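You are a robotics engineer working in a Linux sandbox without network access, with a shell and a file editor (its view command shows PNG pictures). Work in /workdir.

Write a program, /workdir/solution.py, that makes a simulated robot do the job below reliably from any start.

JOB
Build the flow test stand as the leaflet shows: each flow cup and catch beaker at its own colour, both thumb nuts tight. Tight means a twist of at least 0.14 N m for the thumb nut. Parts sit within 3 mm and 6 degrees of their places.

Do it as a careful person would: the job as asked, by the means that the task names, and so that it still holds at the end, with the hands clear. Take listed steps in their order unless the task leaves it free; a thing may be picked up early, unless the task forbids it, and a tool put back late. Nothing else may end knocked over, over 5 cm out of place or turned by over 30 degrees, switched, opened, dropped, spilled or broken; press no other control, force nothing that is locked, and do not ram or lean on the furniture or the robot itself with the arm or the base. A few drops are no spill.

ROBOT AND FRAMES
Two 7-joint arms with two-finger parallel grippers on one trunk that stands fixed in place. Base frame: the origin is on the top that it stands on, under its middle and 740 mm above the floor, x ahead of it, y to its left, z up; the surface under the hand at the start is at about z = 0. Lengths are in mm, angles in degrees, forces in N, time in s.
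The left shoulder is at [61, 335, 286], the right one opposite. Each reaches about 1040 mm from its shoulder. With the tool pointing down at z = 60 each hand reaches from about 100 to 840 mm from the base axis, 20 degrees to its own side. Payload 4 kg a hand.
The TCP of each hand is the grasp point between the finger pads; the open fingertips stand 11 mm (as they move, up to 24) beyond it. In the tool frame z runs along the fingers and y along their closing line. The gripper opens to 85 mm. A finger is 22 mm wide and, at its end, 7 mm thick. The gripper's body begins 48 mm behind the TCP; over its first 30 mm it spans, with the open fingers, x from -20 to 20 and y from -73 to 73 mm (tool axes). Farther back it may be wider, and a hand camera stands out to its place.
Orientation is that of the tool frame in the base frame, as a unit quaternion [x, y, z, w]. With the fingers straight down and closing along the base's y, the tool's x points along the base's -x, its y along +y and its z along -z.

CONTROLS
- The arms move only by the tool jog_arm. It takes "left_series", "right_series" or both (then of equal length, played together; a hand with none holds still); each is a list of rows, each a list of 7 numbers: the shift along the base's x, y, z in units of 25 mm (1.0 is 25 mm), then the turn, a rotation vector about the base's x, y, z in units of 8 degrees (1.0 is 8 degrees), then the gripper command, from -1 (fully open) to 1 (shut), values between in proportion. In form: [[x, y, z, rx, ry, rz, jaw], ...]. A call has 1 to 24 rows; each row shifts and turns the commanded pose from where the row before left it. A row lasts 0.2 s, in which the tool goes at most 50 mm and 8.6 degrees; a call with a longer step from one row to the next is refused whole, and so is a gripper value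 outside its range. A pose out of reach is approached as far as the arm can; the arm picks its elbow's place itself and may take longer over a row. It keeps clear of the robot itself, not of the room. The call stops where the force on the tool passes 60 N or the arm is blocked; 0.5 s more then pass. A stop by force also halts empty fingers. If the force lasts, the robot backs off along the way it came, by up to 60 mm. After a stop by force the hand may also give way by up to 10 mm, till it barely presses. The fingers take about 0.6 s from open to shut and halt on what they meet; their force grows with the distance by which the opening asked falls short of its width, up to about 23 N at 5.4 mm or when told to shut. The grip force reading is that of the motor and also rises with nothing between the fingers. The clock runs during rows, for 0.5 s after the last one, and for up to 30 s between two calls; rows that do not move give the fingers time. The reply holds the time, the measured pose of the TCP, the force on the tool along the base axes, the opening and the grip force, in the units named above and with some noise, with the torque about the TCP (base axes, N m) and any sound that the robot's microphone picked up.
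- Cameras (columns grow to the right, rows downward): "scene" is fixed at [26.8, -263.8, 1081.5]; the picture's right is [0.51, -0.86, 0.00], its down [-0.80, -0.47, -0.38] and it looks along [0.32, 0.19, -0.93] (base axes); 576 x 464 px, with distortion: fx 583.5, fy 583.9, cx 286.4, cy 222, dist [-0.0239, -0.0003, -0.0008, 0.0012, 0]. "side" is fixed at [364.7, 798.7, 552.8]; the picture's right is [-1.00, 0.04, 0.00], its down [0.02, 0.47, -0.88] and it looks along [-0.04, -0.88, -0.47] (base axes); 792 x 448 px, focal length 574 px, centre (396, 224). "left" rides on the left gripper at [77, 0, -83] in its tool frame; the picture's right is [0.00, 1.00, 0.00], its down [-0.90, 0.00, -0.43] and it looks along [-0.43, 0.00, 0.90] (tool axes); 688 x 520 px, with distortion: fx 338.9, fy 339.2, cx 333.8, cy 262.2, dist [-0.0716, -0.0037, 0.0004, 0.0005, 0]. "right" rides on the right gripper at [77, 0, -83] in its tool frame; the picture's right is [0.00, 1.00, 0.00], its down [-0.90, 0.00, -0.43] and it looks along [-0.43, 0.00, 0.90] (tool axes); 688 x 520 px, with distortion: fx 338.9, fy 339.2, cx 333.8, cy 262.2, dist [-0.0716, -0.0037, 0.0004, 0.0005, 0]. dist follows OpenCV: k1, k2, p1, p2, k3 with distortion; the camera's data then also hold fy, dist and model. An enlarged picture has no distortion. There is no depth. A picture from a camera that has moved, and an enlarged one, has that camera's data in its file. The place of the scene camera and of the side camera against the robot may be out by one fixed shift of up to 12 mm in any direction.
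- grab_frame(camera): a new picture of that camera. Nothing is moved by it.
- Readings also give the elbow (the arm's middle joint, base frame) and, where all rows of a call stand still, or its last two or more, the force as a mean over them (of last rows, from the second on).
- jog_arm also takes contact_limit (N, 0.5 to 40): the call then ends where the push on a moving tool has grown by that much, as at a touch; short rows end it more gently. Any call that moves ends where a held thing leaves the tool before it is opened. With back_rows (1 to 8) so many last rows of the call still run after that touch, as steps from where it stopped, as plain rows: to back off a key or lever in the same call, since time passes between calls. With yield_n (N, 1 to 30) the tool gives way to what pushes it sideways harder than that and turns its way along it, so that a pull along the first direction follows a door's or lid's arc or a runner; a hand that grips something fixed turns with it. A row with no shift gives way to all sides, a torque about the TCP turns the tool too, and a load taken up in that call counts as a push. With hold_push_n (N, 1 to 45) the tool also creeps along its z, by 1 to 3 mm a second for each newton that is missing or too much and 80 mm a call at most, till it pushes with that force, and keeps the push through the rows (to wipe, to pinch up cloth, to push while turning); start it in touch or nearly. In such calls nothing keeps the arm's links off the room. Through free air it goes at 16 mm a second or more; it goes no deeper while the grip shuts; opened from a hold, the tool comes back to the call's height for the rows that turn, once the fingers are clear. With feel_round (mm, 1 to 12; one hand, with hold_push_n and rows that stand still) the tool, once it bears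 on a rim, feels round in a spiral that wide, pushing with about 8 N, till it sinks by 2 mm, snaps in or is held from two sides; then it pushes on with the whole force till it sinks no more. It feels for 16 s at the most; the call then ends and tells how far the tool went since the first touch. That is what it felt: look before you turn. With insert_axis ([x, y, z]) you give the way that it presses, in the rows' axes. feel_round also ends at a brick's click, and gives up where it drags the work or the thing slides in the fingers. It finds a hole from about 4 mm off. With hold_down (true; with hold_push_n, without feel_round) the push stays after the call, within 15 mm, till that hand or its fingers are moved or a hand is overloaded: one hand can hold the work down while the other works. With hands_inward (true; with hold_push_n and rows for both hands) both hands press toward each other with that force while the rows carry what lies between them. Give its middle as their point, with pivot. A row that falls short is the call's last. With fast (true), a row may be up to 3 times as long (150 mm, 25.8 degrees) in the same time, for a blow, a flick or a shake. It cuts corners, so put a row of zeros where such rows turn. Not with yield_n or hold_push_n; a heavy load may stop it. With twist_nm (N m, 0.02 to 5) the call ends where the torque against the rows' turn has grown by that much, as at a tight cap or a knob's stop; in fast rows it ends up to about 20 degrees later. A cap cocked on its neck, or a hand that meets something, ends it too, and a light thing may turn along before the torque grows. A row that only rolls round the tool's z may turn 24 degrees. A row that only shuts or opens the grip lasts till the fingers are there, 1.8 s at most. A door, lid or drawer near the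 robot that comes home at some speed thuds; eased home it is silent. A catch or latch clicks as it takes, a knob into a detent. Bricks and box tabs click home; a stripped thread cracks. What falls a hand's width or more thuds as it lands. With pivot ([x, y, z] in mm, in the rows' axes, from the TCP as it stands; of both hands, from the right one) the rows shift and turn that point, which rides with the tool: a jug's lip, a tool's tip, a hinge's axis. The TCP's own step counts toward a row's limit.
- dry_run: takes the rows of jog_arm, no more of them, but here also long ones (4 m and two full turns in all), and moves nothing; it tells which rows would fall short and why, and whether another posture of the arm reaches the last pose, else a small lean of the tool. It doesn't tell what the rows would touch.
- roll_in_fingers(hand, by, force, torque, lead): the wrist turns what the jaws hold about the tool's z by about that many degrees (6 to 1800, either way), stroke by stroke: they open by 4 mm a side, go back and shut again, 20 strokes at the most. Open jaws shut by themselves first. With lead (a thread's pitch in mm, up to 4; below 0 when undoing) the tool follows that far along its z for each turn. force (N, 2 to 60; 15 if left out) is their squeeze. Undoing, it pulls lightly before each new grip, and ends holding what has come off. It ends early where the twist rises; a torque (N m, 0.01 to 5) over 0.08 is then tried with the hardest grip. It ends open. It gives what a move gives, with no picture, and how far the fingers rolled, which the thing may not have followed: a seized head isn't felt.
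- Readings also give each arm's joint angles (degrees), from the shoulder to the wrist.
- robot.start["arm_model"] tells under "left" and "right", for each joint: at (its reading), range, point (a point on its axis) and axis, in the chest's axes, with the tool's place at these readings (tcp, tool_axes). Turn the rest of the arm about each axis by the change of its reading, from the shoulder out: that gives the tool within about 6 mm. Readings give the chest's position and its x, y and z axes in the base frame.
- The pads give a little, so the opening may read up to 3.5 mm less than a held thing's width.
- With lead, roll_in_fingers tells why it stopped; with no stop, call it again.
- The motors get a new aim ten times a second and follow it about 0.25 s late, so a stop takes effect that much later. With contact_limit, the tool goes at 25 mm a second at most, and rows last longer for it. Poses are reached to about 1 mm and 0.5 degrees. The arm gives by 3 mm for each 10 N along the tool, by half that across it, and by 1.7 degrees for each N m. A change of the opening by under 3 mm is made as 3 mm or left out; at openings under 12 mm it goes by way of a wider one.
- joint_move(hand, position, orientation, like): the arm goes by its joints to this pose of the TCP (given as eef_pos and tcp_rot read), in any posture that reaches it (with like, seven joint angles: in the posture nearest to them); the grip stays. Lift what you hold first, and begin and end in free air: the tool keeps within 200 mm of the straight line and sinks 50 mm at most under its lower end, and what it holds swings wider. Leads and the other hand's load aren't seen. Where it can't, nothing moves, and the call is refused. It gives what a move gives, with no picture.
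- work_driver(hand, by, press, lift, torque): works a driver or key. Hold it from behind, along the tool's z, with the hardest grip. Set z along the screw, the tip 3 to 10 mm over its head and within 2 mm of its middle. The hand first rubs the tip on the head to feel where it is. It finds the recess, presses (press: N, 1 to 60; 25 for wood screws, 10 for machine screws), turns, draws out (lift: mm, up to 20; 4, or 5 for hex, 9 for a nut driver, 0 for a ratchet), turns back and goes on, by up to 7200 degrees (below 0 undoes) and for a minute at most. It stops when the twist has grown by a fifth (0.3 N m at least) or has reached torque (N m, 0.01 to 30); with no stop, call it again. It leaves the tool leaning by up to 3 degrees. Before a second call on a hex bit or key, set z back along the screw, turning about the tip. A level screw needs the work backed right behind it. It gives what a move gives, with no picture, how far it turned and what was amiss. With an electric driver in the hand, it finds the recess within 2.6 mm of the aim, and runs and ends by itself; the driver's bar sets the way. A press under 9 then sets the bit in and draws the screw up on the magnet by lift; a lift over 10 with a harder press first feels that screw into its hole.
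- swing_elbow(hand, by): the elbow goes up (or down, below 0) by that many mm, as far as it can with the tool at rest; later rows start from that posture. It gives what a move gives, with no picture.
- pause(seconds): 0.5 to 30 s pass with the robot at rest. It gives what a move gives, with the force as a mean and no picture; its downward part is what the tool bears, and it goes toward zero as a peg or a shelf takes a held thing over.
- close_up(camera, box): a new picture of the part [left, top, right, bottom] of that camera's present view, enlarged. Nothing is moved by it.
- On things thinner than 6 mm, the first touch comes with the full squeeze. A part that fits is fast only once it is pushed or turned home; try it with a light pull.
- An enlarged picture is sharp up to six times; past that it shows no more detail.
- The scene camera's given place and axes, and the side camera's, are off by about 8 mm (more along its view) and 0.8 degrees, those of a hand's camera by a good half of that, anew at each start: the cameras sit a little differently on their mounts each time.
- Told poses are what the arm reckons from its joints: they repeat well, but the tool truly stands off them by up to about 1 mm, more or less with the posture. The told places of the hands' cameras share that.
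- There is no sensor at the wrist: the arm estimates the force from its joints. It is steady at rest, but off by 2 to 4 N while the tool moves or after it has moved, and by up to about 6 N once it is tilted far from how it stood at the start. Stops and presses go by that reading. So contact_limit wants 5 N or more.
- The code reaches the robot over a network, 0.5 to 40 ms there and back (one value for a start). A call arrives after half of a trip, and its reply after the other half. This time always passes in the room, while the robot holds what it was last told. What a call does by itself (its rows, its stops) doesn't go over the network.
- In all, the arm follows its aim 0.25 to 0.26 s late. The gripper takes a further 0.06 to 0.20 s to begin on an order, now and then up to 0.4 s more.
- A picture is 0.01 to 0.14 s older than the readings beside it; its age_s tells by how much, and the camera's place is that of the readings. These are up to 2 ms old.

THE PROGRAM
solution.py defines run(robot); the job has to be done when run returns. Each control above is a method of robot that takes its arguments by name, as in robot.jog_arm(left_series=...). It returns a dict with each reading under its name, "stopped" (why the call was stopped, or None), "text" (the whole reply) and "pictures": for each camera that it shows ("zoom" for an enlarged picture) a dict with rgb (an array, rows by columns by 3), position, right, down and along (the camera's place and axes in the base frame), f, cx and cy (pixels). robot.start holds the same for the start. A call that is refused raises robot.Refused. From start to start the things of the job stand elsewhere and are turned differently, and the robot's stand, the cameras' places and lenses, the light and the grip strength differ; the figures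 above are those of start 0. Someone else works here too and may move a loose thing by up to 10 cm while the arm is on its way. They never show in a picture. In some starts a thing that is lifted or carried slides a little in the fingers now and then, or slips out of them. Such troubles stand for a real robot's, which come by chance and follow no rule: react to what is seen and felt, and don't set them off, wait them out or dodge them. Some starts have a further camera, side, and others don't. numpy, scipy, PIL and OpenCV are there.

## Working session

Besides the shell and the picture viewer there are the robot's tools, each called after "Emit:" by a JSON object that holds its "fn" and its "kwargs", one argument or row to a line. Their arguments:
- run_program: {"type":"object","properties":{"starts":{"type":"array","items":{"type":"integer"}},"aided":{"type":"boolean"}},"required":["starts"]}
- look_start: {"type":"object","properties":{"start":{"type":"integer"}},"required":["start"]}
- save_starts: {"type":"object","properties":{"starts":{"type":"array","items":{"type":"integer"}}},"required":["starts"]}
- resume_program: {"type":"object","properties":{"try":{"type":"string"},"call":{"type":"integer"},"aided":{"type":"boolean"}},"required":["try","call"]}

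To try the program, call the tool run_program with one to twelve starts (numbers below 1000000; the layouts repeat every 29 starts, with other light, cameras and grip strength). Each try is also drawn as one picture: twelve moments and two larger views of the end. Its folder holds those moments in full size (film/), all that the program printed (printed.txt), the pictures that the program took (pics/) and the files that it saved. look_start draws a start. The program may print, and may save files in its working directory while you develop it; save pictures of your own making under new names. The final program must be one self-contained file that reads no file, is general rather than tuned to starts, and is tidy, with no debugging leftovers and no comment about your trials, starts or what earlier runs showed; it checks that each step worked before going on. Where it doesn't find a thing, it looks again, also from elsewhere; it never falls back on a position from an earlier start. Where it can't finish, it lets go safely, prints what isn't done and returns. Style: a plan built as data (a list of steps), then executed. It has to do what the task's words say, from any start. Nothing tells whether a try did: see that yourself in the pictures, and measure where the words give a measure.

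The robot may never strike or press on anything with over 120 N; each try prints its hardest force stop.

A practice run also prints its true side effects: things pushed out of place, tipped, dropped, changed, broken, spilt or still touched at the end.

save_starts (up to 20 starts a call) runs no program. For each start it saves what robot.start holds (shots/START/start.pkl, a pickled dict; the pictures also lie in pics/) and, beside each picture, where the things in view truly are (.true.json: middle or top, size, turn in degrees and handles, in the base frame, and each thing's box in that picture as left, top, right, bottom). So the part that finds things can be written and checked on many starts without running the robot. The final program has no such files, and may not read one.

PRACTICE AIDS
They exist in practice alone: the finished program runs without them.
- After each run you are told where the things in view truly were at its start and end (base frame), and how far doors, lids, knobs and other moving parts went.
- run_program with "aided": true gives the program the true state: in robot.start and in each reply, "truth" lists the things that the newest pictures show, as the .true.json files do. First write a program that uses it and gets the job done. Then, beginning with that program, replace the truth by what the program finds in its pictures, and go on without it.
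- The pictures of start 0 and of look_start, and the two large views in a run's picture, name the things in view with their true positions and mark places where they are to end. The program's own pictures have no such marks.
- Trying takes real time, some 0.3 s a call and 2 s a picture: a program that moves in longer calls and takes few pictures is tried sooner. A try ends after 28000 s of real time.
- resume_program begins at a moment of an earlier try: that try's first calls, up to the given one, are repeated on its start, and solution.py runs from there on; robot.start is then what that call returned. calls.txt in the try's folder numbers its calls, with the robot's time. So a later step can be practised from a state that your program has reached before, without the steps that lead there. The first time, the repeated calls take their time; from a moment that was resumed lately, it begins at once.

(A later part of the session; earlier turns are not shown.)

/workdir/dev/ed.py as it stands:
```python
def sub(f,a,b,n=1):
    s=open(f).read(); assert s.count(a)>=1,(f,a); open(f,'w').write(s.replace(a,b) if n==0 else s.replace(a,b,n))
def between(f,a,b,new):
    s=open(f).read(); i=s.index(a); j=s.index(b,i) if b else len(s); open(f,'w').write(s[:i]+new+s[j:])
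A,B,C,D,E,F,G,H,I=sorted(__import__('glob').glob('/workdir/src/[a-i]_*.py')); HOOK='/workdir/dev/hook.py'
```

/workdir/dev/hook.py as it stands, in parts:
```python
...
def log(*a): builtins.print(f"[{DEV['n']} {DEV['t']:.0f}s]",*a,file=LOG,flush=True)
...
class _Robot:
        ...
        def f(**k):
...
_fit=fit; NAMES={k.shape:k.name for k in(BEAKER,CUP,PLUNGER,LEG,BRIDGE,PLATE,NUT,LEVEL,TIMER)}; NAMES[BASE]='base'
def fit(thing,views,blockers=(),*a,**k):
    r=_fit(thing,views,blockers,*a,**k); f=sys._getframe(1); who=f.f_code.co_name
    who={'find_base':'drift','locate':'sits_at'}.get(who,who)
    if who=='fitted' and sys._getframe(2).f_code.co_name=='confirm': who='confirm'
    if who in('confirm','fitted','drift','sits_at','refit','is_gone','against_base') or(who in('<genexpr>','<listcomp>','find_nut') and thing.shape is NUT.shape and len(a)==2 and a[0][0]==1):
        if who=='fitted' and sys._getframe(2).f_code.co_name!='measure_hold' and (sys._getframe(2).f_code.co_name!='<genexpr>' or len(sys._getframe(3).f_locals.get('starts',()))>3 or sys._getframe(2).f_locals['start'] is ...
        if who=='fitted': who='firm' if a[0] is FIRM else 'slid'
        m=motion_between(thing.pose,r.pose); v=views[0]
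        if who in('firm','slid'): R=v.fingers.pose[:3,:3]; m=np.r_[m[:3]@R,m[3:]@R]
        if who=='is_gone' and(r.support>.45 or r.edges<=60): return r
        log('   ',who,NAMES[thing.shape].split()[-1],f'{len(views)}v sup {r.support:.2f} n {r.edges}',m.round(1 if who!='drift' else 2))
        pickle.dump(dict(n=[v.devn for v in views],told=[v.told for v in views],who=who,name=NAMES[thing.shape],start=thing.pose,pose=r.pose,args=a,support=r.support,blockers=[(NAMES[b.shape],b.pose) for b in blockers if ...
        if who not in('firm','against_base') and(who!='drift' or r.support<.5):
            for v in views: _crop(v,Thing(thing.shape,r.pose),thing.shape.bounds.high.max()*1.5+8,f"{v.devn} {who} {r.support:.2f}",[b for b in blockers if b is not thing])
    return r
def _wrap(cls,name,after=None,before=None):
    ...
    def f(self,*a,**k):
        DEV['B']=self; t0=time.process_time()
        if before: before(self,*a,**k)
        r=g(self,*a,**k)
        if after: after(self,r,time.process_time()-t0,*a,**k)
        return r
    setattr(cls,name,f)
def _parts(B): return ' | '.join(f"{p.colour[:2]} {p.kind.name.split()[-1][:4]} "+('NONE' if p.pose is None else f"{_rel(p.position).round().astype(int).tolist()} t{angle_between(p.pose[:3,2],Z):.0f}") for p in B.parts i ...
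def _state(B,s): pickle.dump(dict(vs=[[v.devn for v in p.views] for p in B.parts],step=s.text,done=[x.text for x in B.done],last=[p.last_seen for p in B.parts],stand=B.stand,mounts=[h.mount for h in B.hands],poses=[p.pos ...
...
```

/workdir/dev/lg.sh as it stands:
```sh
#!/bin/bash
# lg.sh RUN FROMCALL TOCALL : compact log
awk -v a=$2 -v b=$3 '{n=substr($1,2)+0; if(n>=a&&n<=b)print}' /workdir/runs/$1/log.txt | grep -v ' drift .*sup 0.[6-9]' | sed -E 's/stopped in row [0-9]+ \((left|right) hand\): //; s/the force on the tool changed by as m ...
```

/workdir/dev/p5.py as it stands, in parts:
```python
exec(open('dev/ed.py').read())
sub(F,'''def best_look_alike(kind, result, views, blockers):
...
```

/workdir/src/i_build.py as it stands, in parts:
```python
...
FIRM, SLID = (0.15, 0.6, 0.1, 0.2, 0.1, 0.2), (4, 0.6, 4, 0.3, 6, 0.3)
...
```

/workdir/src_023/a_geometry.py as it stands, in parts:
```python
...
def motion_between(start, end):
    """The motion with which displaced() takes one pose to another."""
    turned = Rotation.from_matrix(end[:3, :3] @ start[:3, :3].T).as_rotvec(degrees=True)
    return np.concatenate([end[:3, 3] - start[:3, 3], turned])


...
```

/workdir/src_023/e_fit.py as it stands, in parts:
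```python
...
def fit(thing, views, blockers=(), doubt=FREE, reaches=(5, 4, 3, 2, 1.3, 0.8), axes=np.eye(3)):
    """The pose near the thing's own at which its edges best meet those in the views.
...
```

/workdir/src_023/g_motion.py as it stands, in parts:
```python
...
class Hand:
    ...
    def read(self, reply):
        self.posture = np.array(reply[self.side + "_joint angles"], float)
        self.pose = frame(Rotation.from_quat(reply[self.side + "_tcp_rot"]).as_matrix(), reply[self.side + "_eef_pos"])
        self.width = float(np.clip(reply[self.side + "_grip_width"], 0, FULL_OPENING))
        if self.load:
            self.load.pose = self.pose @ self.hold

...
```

```bash
cd /workdir && cat > dev/p6.py <<'E'
exec(open('dev/ed.py').read())
between(HOOK,"def fit(thing,views,blockers=(),*a,**k):","        m=motion_between(thing.pose,r.pose)","""def fit(thing,views,blockers=(),*a,**k):
    r=_fit(thing,views,blockers,*a,**k)
    try: _note(r,thing,views,blockers,a,[sys._getframe(i) for i in(1,2,3)])
    except Exception: log('HOOK',traceback.format_exc()[-200:])
    return r
def _note(r,thing,views,blockers,a,F):
    who,up,upup=[f.f_code.co_name for f in F]
    who={'find_base':'drift','locate':'sits_at'}.get(who,who)
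    if who=='fitted' and 'confirm' in(up,upup): who='confirm'
    if who in('confirm','fitted','drift','sits_at','refit','is_gone','against_base'):
        if who=='fitted' and up!='measure_hold' and (up!='<genexpr>' or len(F[2].f_locals.get('starts',()))>3 or F[1].f_locals['start'] is not F[2].f_locals['starts'][0]): return r
        if who=='fitted': who='firm' if a[0] is FIRM else 'slid'
""")
sub(HOOK,"        if before: before(self,*a,**k)\n","        if before:\n            try: before(self,*a,**k)\n            except Exception: log('HOOK',traceback.format_exc()[-200:])\n")
sub(HOOK,"        if after: after(self,r,time.process_time()-t0,*a,**k)\n","        if after:\n            try: after(self,r,time.process_time()-t0,*a,**k)\n            except Exception: log('HOOK',traceback.format_exc()[-200:])\n")
E
python3 dev/p6.py; n=$(grep 'STEP right thumb nut onto' runs/023_start118/log.txt | head -1 | sed -E 's/^\[([0-9]+) .*/\1/'); dev/lg.sh 023_start118 $n 600 170 | grep -v -E ' firm|against|^[^[]' | head -120
```

```text
[402 970s] ==== STEP right thumb nut onto its stud rss 250 cpu 102
[402 970s] plan 0.2s left direct cost 1.1 at [-105.6 -350.9 16.7] tilt 0 slant 15/15 w 26.5 open 48.5 way 1 to [-1.1 -138.1 157.7]
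[406 977s] confirm nut 1v sup 0.91 n 86 [0.2 0.5 -0. -0. 0. -0.]
[410 983s] jog_arm STOP the held thing left the tool [-1.8, 0.1, 0.5] [-104.3 -345.5 77.5]
[410 983s] PRINT right thumb nut onto its stud: the thumb nut slipped out of the fingers
[418 1000s] side view True 0.1s [167.5 -44. 171.4] [21.3 46.2 -1.2 82. -28.5 89.5 -32.5]
[419 1000s] drift base 1v sup 0.42 n 508 [0.09 -0.36 0.01 -0. -0. 0.]
[419 1000s] sits_at plate 1v sup 0.87 n 283 [0.8 0.4 0.8 -0.1 0.3 -0.2]
[419 1000s] sits_at beaker 1v sup 0.82 n 52 [0.4 0.1 -0.7 -1.1 -0.6 -0.]
[419 1000s] sits_at beaker 1v sup 0.85 n 50 [0.3 0.3 -0.5 -0.7 -0.6 -0.]
[419 1000s] sits_at beaker 1v sup 0.82 n 54 [0.1 -0.1 -0.2 -0.5 -0.6 -0.]
[419 1000s] sits_at beaker 1v sup 0.76 n 56 [-0.1 -0.1 0.1 0.6 -0.4 -0.]
[419 1000s] sits_at leg 1v sup 0.59 n 95 [0. -0.5 -0. 0.3 -0.2 -0.]
[419 1000s] sits_at leg 1v sup 0.83 n 110 [0.6 -0.5 0.6 0. -0.7 -0.2]
[419 1000s] sits_at bridge 1v sup 0.77 n 408 [-0.4 -0. 0. -0.2 -0.2 0.2]
[419 1000s] sits_at nut 1v sup 0.82 n 104 [-0.6 -0. -0.2 0.3 0.3 -0.]
[419 1000s] ==== STEP right thumb nut onto its stud rss 250 cpu 103
[432 1027s] found 4v 1s br nut [-105, -352, 17] t0
[432 1027s] plan 1.0s left direct cost 2.6 at [-105.2 -351.5 16.6] tilt 0 slant 15/15 w 26.5 open 48.5 way 1 to [3.9 -143.1 157.7]
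[440 1048s] confirm nut 1v sup 0.91 n 87 [0.1 0.3 0. -0. 0. 0.]
[446 1058s] reached True 26.5
[448 1062s] slid nut 1v sup 0.98 n 52 [2.3 0. -2.2 0. 0.6 0.]
[448 1062s] refit leg 1v sup 0.85 n 31 [-0.3 -0. -0. -0. 0. 0.]
[448 1062s] gauge misfit 54.4 [-0.4 -0. 54.2 0.1 0.6 -0.]
[453 1067s] slid nut 1v sup 0.90 n 53 [-0. -0.1 -0. 0. -0.8 0.]
[453 1067s] refit leg 1v sup 0.92 n 28 [-0.6 0.3 0. 0. 0. -0.]
[453 1067s] gauge misfit 14.8 [1.3 0.3 14.7 0. -0.1 -0.]
[456 1072s] lowered 1.8 off [-0.74 0.01]
[457 1072s] slid nut 1v sup 0.94 n 48 [-0.2 0.1 -1.9 0. -1.2 -0.]
[457 1072s] refit leg 1v sup 0.90 n 42 [-0.5 0. 0. -0. 0. -0.]
[457 1072s] gauge misfit 4.0 [0.5 -0.1 3.5 -0.2 -1.8 0.]
[464 1086s] side view True 0.2s [84.8 -291.8 241.6] [-39. 59.9 -22. 96.6 -23.2 87.2 151.6]
[466 1086s] drift base 1v sup 0.50 n 871 [-0.32 -0.21 -0.06 0. -0. 0.01]
[466 1086s] slid nut 2v sup 0.63 n 92 [0.2 0. 0.1 0. -1.5 -0.]
[466 1086s] refit leg 2v sup 0.32 n 143 [0.5 -0.3 0. -0. -0. 0.]
[466 1086s] gauge misfit 18.2 [2.5 4. 16.7 2.3 3. -0.]
[472 1092s] drift base 1v sup 0.39 n 677 [-0.18 -0.04 0. -0. 0. -0.04]
[472 1092s] drift base 1v sup 0.39 n 872 [-0.29 -0.24 -0.07 -0. 0. -0.02]
[472 1092s] slid nut 2v sup 0.75 n 100 [-0.7 -0. 0.6 0. 2.3 0.]
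[472 1092s] refit leg 2v sup 0.58 n 160 [0.9 -0.2 0. -0. -0. 0.]
[472 1092s] gauge misfit 16.1 [0.5 -1.2 15.6 -0.6 -2. -0.]
[477 1099s] jog_arm STOP contact [2.3 -143.2 173.5]
[477 1099s] lowered 15.5 off [0.13 -0.89]
[478 1106s] jog_arm it sank and bears again, or is held from two sides None [297.8, -180.5, 173.9] 24.8 136.6 [1.7, -0.4, -0.1]
[480 1106s] drift base 1v sup 0.41 n 666 [-0.22 0.01 -0.04 -0. -0. -0.04]
[480 1106s] drift base 1v sup 0.37 n 871 [-0.22 -0.04 -0. -0. 0. -0.01]
[480 1106s] slid nut 2v sup 0.80 n 104 [-0.3 0. 0.3 -0. -2.2 -0.]
[480 1106s] refit leg 2v sup 0.68 n 171 [-0.8 -1.6 -0. -0. 0. 0.]
[480 1106s] gauge misfit 16.7 [-1.6 2.8 15.9 -2. -0.8 0.]
[487 1112s] drift base 1v sup 0.40 n 694 [-0.12 -0.01 -0.03 -0. -0. -0.05]
[487 1112s] drift base 1v sup 0.38 n 851 [-0.14 0.07 0. -0. 0. -0.01]
[487 1112s] slid nut 2v sup 0.78 n 102 [0.1 -0. -0.3 -0. -1. -0.]
[487 1112s] refit leg 2v sup 0.67 n 155 [0.9 0.4 0. 0. -0. 0.]
[487 1112s] gauge misfit 15.9 [-0.7 0.1 15.6 -0. -1.1 0.]
[492 1118s] jog_arm STOP contact [2.2 -144.8 173.2]
[492 1118s] lowered 15.5 off [-0.48 -0.9]
[493 1137s] jog_arm it sank and bears again, or is held from two sides None [303.9, -185.8, 157.5] 24.8 136.2 [-0.3, -0.7, 1.9]
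[495 1137s] drift base 1v sup 0.39 n 557 [-0.18 0.02 0.01 -0. -0. -0.04]
[495 1137s] drift base 1v sup 0.41 n 852 [-0.18 0.11 0.03 -0. 0. -0.01]
[495 1137s] slid nut 2v sup 0.77 n 97 [0. -0. -0.7 -0. 0.4 -0.]
[495 1137s] refit leg 2v sup 0.49 n 127 [-0.9 -0.2 0. 0. -0. -0.]
[495 1137s] gauge misfit 4.6 [3.1 -3.1 0.5 -2.6 0.4 0.]
[502 1143s] drift base 1v sup 0.40 n 684 [-0.15 -0.07 0. -0. -0. -0.06]
[502 1143s] drift base 1v sup 0.37 n 861 [-0.06 -0.14 -0.06 -0. 0. -0.]
[502 1143s] slid nut 2v sup 0.82 n 100 [0.2 0. 0. -0. 0.3 -0.]
[502 1143s] refit leg 2v sup 0.66 n 153 [-0.5 -0.3 -0. -0. 0. -0.]
[502 1143s] gauge misfit 16.1 [0.7 0.7 16. -0.2 -0. 0.]
[507 1150s] jog_arm STOP contact [1.5 -143.6 172.8]
[507 1150s] lowered 15.8 off [-0.48 0.49]
[508 1167s] jog_arm None None [304.2, -183.6, 172.7] 24.8 134.8 [-3.0, 12.4, 11.1]
[510 1167s] drift base 1v sup 0.39 n 646 [0. -0.12 -0. -0. 0. -0.03]
[510 1167s] drift base 1v sup 0.39 n 855 [-0.19 0.17 0.06 -0. 0. -0.]
[510 1167s] slid nut 2v sup 0.82 n 101 [-0.5 -0.1 0.3 0. -2.2 0.]
[510 1167s] refit leg 2v sup 0.58 n 124 [1. 0.7 -0. -0. 0. -0.]
[510 1167s] gauge misfit 15.8 [2.9 -0.6 15.3 -0.6 -1. 0.]
[517 1173s] drift base 1v sup 0.38 n 662 [0.07 -0.05 -0.01 -0. 0. -0.03]
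[517 1173s] drift base 1v sup 0.39 n 869 [-0.24 0.03 -0. -0. 0. -0.01]
[517 1173s] slid nut 2v sup 0.78 n 100 [-0.1 0. -0.2 0. -1. 0.]
[517 1173s] refit leg 2v sup 0.68 n 124 [0.3 -0.6 0. -0. 0. 0.]
[517 1173s] gauge misfit 15.9 [0.6 -0.4 15.1 -1.2 -3.5 0.]
[522 1180s] jog_arm STOP contact [5.2 -144.3 172.]
[522 1180s] lowered 14.9 off [0.69 -0.14]
[523 1192s] jog_arm it sank and bears again, or is held from two sides None [307.2, -186.2, 156.9] 24.8 137.4 [-1.3, -1.7, 2.8]
[525 1192s] drift base 1v sup 0.43 n 432 [-0.15 0.05 0.01 -0. -0. -0.04]
[525 1192s] drift base 1v sup 0.39 n 848 [-0.12 0.11 0.04 -0. 0. 0.]
[525 1192s] slid nut 2v sup 0.81 n 96 [0.2 -0.2 -0.2 0. 1. 0.]
[525 1192s] refit leg 2v sup 0.43 n 101 [-0.5 -0.4 0. -0. 0. 0.]
[525 1192s] gauge misfit 5.1 [3.9 -2.8 -0. -1.6 3.2 0.]
[532 1198s] drift base 1v sup 0.40 n 686 [0.04 -0.04 -0.04 -0. -0. -0.04]
[532 1198s] drift base 1v sup 0.38 n 853 [-0.13 0.11 0.03 -0. 0. -0.]
[532 1198s] slid nut 2v sup 0.81 n 100 [0. 0.1 -0.5 0. -1. 0.]
[532 1198s] refit leg 2v sup 0.73 n 131 [-0.7 -1. -0. -0. 0. -0.]
[532 1198s] gauge misfit 16.4 [-0.1 1. 15.7 -1.1 -2.9 0.]
[536 1204s] jog_arm STOP contact [2.6 -144.8 171.7]
[536 1204s] lowered 15.0 off [-1.19 0.56]
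[537 1211s] jog_arm it sank and bears again, or is held from two sides None [298.5, -182.5, 172.1] 24.8 135.7 [1.5, 0.5, 2.0]
[539 1211s] drift base 1v sup 0.43 n 672 [-0.07 -0.07 -0.04 -0. -0. -0.04]
[539 1211s] drift base 1v sup 0.38 n 858 [-0.14 0.13 0.02 -0. 0. -0.]
[539 1211s] slid nut 2v sup 0.82 n 100 [0.2 0. -0.2 0. -0. 0.]
[539 1211s] refit leg 2v sup 0.63 n 149 [-1.7 -0.9 -0. -0. 0. 0.]
[539 1211s] gauge misfit 16.5 [-1.7 3.2 15.6 -1.6 -1.2 -0.]
[540 1212s] PRINT right thumb nut onto its stud: the part does not go in
[542 1217s] jog_arm STOP contact [-2.1 -139.9 195.1]
[542 1217s] set aside
[547 1231s] SOUND ['heard: thud, thud']
[549 1232s] slid nut 1v sup 0.37 n 50 [-1.1 0.1 1.7 -0. 4.7 0.]
[551 1235s] lowered 4.6 off [0.4 -0.43]
[555 1240s] confirm nut 1v sup 0.90 n 87 [0. 0.3 -0. -0. 0. -0.]
[562 1255s] side view True 0.1s [167.5 -43.3 171.5] [21.6 46.1 -0.7 82. -28.7 89.7 -31.8]
[563 1255s] drift base 1v sup 0.12 n 524 [0.14 -0.04 -0.05 -0. 0. -0.]
[563 1255s] sits_at plate 1v sup 0.24 n 282 [0.4 -0.2 -0.8 -0.3 0.5 -0.5]
[563 1255s] sits_at beaker 1v sup 0.00 n 61 [-0.5 0.3 1.3 -0.1 0.3 0.]
[563 1255s] sits_at beaker 1v sup 0.09 n 46 [0.4 -0.3 -0.9 -0.2 -0.2 -0.]
[563 1255s] sits_at beaker 1v sup 0.12 n 61 [-0.6 0.2 1.2 0.1 0.1 -0.]
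[563 1255s] sits_at beaker 1v sup 0.25 n 48 [0.7 -1.2 -0.8 0.4 0.1 -0.]
[563 1255s] sits_at leg 1v sup 0.48 n 94 [-0.2 -0. -0. 1.6 -2.1 -0.8]
[563 1255s] sits_at leg 1v sup 0.15 n 114 [-0.4 0.8 -0. -1.5 -0.9 -1.2]
[563 1255s] sits_at bridge 1v sup 0.26 n 410 [0.4 0.5 0.3 -0.1 -0.6 0.9]
[563 1255s] sits_at nut 1v sup 0.12 n 104 [-1.3 -0.9 -0.3 0.3 -0.4 0.]
[568 1266s] side view True 0.2s [177.4 144.7 200.4] [16.3 40.9 -0.7 86.8 -37.5 83.4 -41.8]
```

View /workdir/runs/023_start118/film.png

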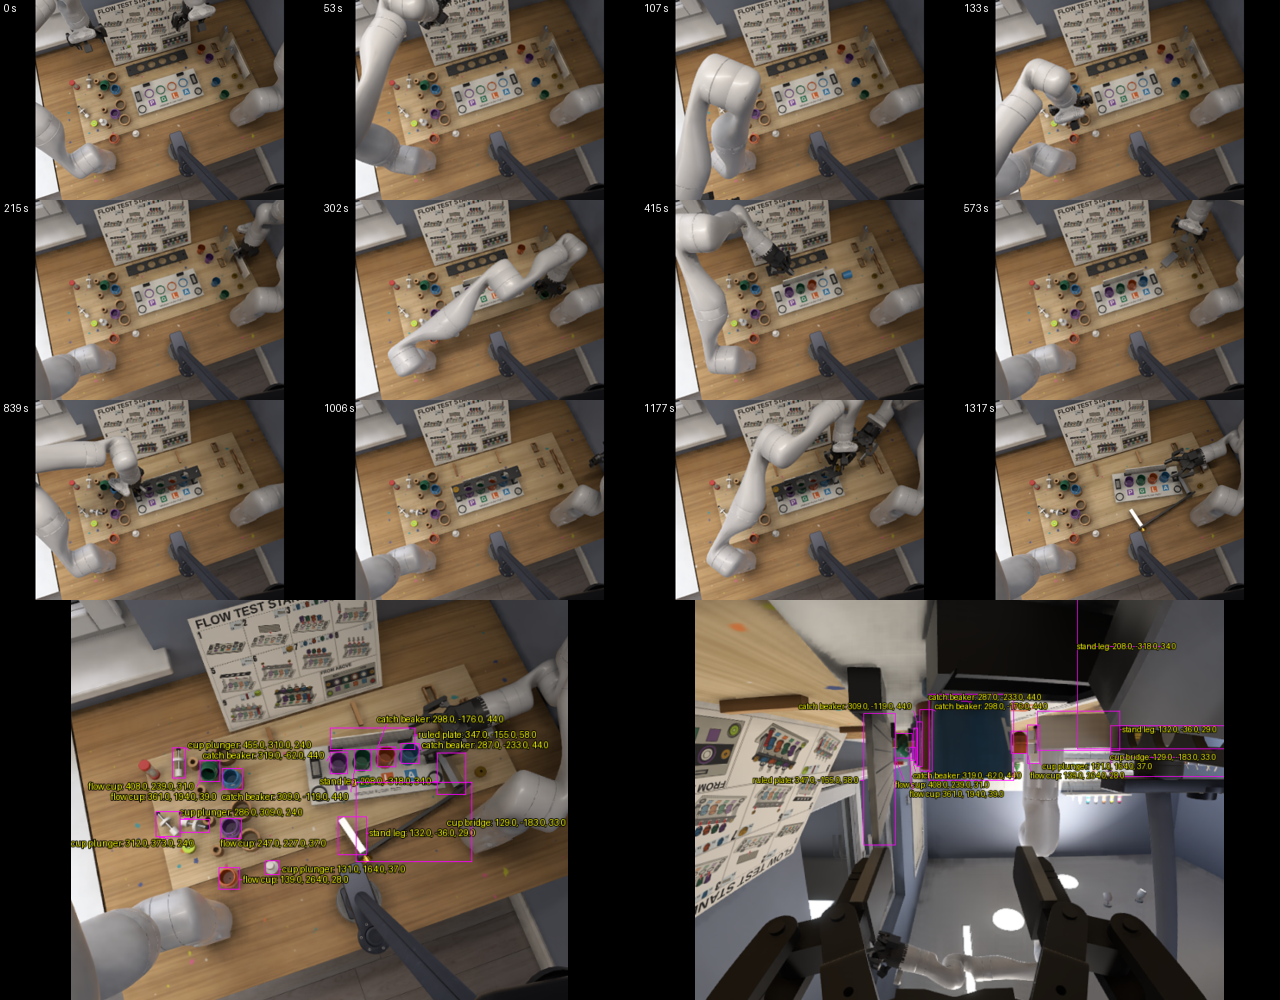

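```bash
cd /workdir && ls && wc -l src/*.py && cat dev/hook.py
```

```text
build.py
dev
log.txt
m0.png
m1.png
m2.png
mont.py
moves.txt
pics
runs
shots
solution.py
src
src_022
src_023
start0
tab.py
   288 src/a_geometry.py
   148 src/b_kit.py
   115 src/c_arm.py
   105 src/d_view.py
   126 src/e_fit.py
   315 src/f_find.py
   323 src/g_motion.py
   237 src/h_plan.py
   613 src/i_build.py
  2270 total
# ---- development hooks
import pickle,builtins,time,sys,traceback,os
np.set_printoptions(precision=2,suppress=True,linewidth=200)
LOG=open('log.txt','w'); MOV=open('moves.txt','w'); DEV={'n':0,'t':0,'B':None,'k':0,'fits':[],'step':''}
def log(*a): builtins.print(f"[{DEV['n']} {DEV['t']:.0f}s]",*a,file=LOG,flush=True)
def print(*a): log('PRINT',*a); builtins.print(str(a[0])[:110])
def _rel(p): return apply(inverse(DEV['B'].stand),np.array([p]))[0].round(1)
class _Robot:
    def __init__(s,r): s.r=r; s.start=r.start; s.Refused=r.Refused
    def __getattr__(s,name):
        def f(**k):
            try: r=getattr(s.r,name)(**k)
            except s.Refused as e: log('REFUSED',name,e); raise
            DEV['n']+=1; DEV['t']=r.get('time_s',DEV['t'])
            side=k.get('hand') or ('left' if 'left_series' in k else 'right')
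            if name=='roll_in_fingers' or 'feel_round' in k: log(name,r['stopped'],r.get('fingers rolled'),r[side+'_eef_pos'],r[side+'_grip_width'],r[side+'_joint angles'][6],r[side+'_force'])
            elif r.get('stopped'): log(name,'STOP',r['stopped'][:110],r[side+'_force'],_rel(r[side+'_eef_pos']) if DEV['B'].fixed else '')
            if side+'_eef_pos' in r: builtins.print(DEV['n'],DEV['t'],name,side,r[side+'_eef_pos'],r[side+'_grip_width'],r[side+'_joint angles'],file=MOV,flush=True)
            if 'sound' in r.get('text','').lower() or 'heard' in r.get('text','').lower(): log('SOUND',[l for l in r['text'].split('\n') if 'sound' in l.lower() or 'heard' in l.lower()])
            return r
        return f
def _pack(v): return dict(told=v.told,focal=v.focal,centre=v.centre,distortion=v.distortion,size=v.size,side=v.hand.side,width=v.devwidth,tool=v.fingers.pose,n=v.devn)
_look=Arms.look
def _l(self,hand):
    v=_look(self,hand); v.devn=DEV['n']; v.devwidth=hand.width; v.devp=_pack(v); pickle.dump(v.devp,open('views.pkl','ab')); return v
Arms.look=_l
def _crop(v,t,half,label,blockers=()):
    size=300; c=t.pose[:3,3]; u=v.project(c[None])[0]; r=min(half*v.focal[0]/max((c-v.eye)@v.pose[:3,2],30),330); k=size/2/r
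    if r>=330: u=v.size/2
    M=np.array([[k,0,size/2-k*u[0]],[0,k,size/2-k*u[1]]]); im=cv2.warpAffine(v.rgb,M,(size,size),flags=cv2.INTER_LINEAR); im=(255*(im/255.)**.7).astype(np.uint8)
    p,_=visible_edges(t,v,blockers)
    for x,y in np.rint(v.project(apply(t.pose,p))*k+M[:,2]).astype(int):
        if 0<=x<size and 0<=y<size: im[y:y+1,x:x+2]=(255,0,0)
    cv2.putText(im,label,(2,12),0,.42,(255,255,0)); DEV['k']+=1; cv2.imwrite(f"c{DEV['n']:04d}_{DEV['k']:03d}.jpg",im[...,::-1],[1,85])
_fit=fit; NAMES={k.shape:k.name for k in(BEAKER,CUP,PLUNGER,LEG,BRIDGE,PLATE,NUT,LEVEL,TIMER)}; NAMES[BASE]='base'
def fit(thing,views,blockers=(),*a,**k):
    r=_fit(thing,views,blockers,*a,**k)
    try: _note(r,thing,views,blockers,a,[sys._getframe(i) for i in(1,2,3)])
    except Exception: log('HOOK',traceback.format_exc()[-200:])
    return r
def _note(r,thing,views,blockers,a,F):
    who,up,upup=[f.f_code.co_name for f in F]
    who={'find_base':'drift','locate':'sits_at'}.get(who,who)
    if who=='fitted' and 'confirm' in(up,upup): who='confirm'
    if who in('confirm','fitted','drift','sits_at','refit','is_gone','against_base'):
        if who=='fitted' and up!='measure_hold' and (up!='<genexpr>' or len(F[2].f_locals.get('starts',()))>3 or F[1].f_locals['start'] is not F[2].f_locals['starts'][0]): return r
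        if who=='fitted': who='firm' if a[0] is FIRM else 'slid'
        m=motion_between(thing.pose,r.pose); v=views[0]
        if who in('firm','slid'): R=v.fingers.pose[:3,:3]; m=np.r_[m[:3]@R,m[3:]@R]
        if who=='is_gone' and(r.support>.45 or r.edges<=60): return r
        log('   ',who,NAMES[thing.shape].split()[-1],f'{len(views)}v sup {r.support:.2f} n {r.edges}',m.round(1 if who!='drift' else 2))
        pickle.dump(dict(n=[v.devn for v in views],told=[v.told for v in views],who=who,name=NAMES[thing.shape],start=thing.pose,pose=r.pose,args=a,support=r.support,blockers=[(NAMES[b.shape],b.pose) for b in blockers if b.shape in NAMES and b is not thing],mount=[v.hand.mount for v in views]),open('fits.pkl','ab'))
        if who not in('firm','against_base') and(who!='drift' or r.support<.5):
            for v in views: _crop(v,Thing(thing.shape,r.pose),thing.shape.bounds.high.max()*1.5+8,f"{v.devn} {who} {r.support:.2f}",[b for b in blockers if b is not thing])
    return r
def _wrap(cls,name,after=None,before=None):
    g=getattr(cls,name)
    def f(self,*a,**k):
        DEV['B']=self; t0=time.process_time()
        if before:
            try: before(self,*a,**k)
            except Exception: log('HOOK',traceback.format_exc()[-200:])
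        r=g(self,*a,**k)
        if after:
            try: after(self,r,time.process_time()-t0,*a,**k)
            except Exception: log('HOOK',traceback.format_exc()[-200:])
        return r
    setattr(cls,name,f)
def _parts(B): return ' | '.join(f"{p.colour[:2]} {p.kind.name.split()[-1][:4]} "+('NONE' if p.pose is None else f"{_rel(p.position).round().astype(int).tolist()} t{angle_between(p.pose[:3,2],Z):.0f}") for p in B.parts if p in DEV['miss'])
def _state(B,s): pickle.dump(dict(vs=[[v.devn for v in p.views] for p in B.parts],step=s.text,done=[x.text for x in B.done],last=[p.last_seen for p in B.parts],stand=B.stand,mounts=[h.mount for h in B.hands],poses=[p.pose for p in B.parts],built={k:B.parts.index(p) for k,p in B.built.items()},n=DEV['n']),open('states.pkl','ab'))
_wrap(Builder,'find_in',lambda B,r,t,views,*a:(log(f'found {len(views)}v {t:.0f}s',_parts(B)),pickle.dump(dict(views=[v.devn for v in views],args=a,before=DEV['before'],after=[p.pose for p in B.parts],stand=B.stand,mounts=[h.mount for h in B.hands]),open('finds.pkl','ab'))),lambda B,*a:DEV.update(miss=B.missing(),before=[p.pose for p in B.parts]))
_wrap(Builder,'perform',None,lambda B,s:(log('==== STEP',s.text,f'rss {__import__("resource").getrusage(0).ru_maxrss//1024} cpu {time.process_time():.0f}'),_state(B,s)))
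_wrap(Builder,'drag',None,lambda B,p:log('DRAG',_rel(p.position)))
_wrap(Builder,'search_stand',lambda B,r,t,p,*a:log(f'SEARCH STAND {t:.0f}s',None if p.pose is None else (_rel(p.position),angle_between(p.pose[:3,2],Z).round())))
_wrap(Builder,'choose',lambda B,r,t,s:r[1] and log(f'plan {t:.1f}s',r[1].hand.side,'direct' if r[2] else 'RELAY',f'cost {r[1].cost:.1f} at',_rel(r[0].position),f'tilt {angle_between(r[0].pose[:3,2],Z):.0f} slant {angle_between(r[1].pick.tool[:3,2],-Z):.0f}/{angle_between(r[1].place.tool[:3,2],-Z):.0f} w {r[1].grip.width} open {r[1].pick.opening} way',len(r[1].pick.way),'to',_rel(r[1].place.tool[:3,3])))
_wrap(Builder,'reach_for',lambda B,r,t,p,c:log('reached',r,c.hand.width))
_wrap(Builder,'lower',lambda B,r,t,h,s:log(f'lowered {r:.1f}','off',(h.load.position-s[:3,3])[:2]))
_wrap(Builder,'gauge',lambda B,r,t,hs,s:log(f'  gauge misfit {misfit(hs[0].load,r):.1f}',motion_between(twin(s.kind,r,hs[0].load.pose),hs[0].load.pose).round(1)))
_wrap(Builder,'side_view',lambda B,r,t,h,s,a:log(f'side view {r} {t:.1f}s',_rel((h.pose@h.told_camera)[:3,3]),h.posture))
_wrap(Builder,'survey')
_wrap(Builder,'set_aside',None,lambda B,h:log('set aside'))
_run=run
def _resume(robot):
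    d,call=open('/workdir/dev/resume.txt').read().split(); d='/workdir/runs/'+d; call=int(call); f=open(d+'/states.pkl','rb')
    while True:
        st=pickle.load(f)
        if st['n']==call: break
    now=robot.start; robot.start=pickle.load(open(d+'/start.pkl','rb')); pickle.dump(robot.start,open('start.pkl','wb')); DEV['n']=call
    def survey(B):
        B.fixed=furniture(st['stand'])
        for h,m in zip(B.hands,st['mounts']): h.mount=m
        for p,T in zip(B.parts,st['poses']): p.pose=T
        B.built={k:B.parts[i] for k,i in st['built'].items()}; B.call('pause',seconds=.5)
        for h in B.hands: h.opening=h.width
        B.done={s for s in PLAN if s.text in st['done']}
        for p,T in zip(B.parts,st['last']): p.last_seen=T
    Builder.survey=survey
def run(robot):
    robot=_Robot(robot)
    if 'arm_model' in robot.start and robot.start['time_s']<.1: pickle.dump(robot.start,open('start.pkl','wb'))
    else: _resume(robot)
    try: _run(robot)
    except Exception: log(traceback.format_exc()); raise
    log('CPU',time.process_time())
```

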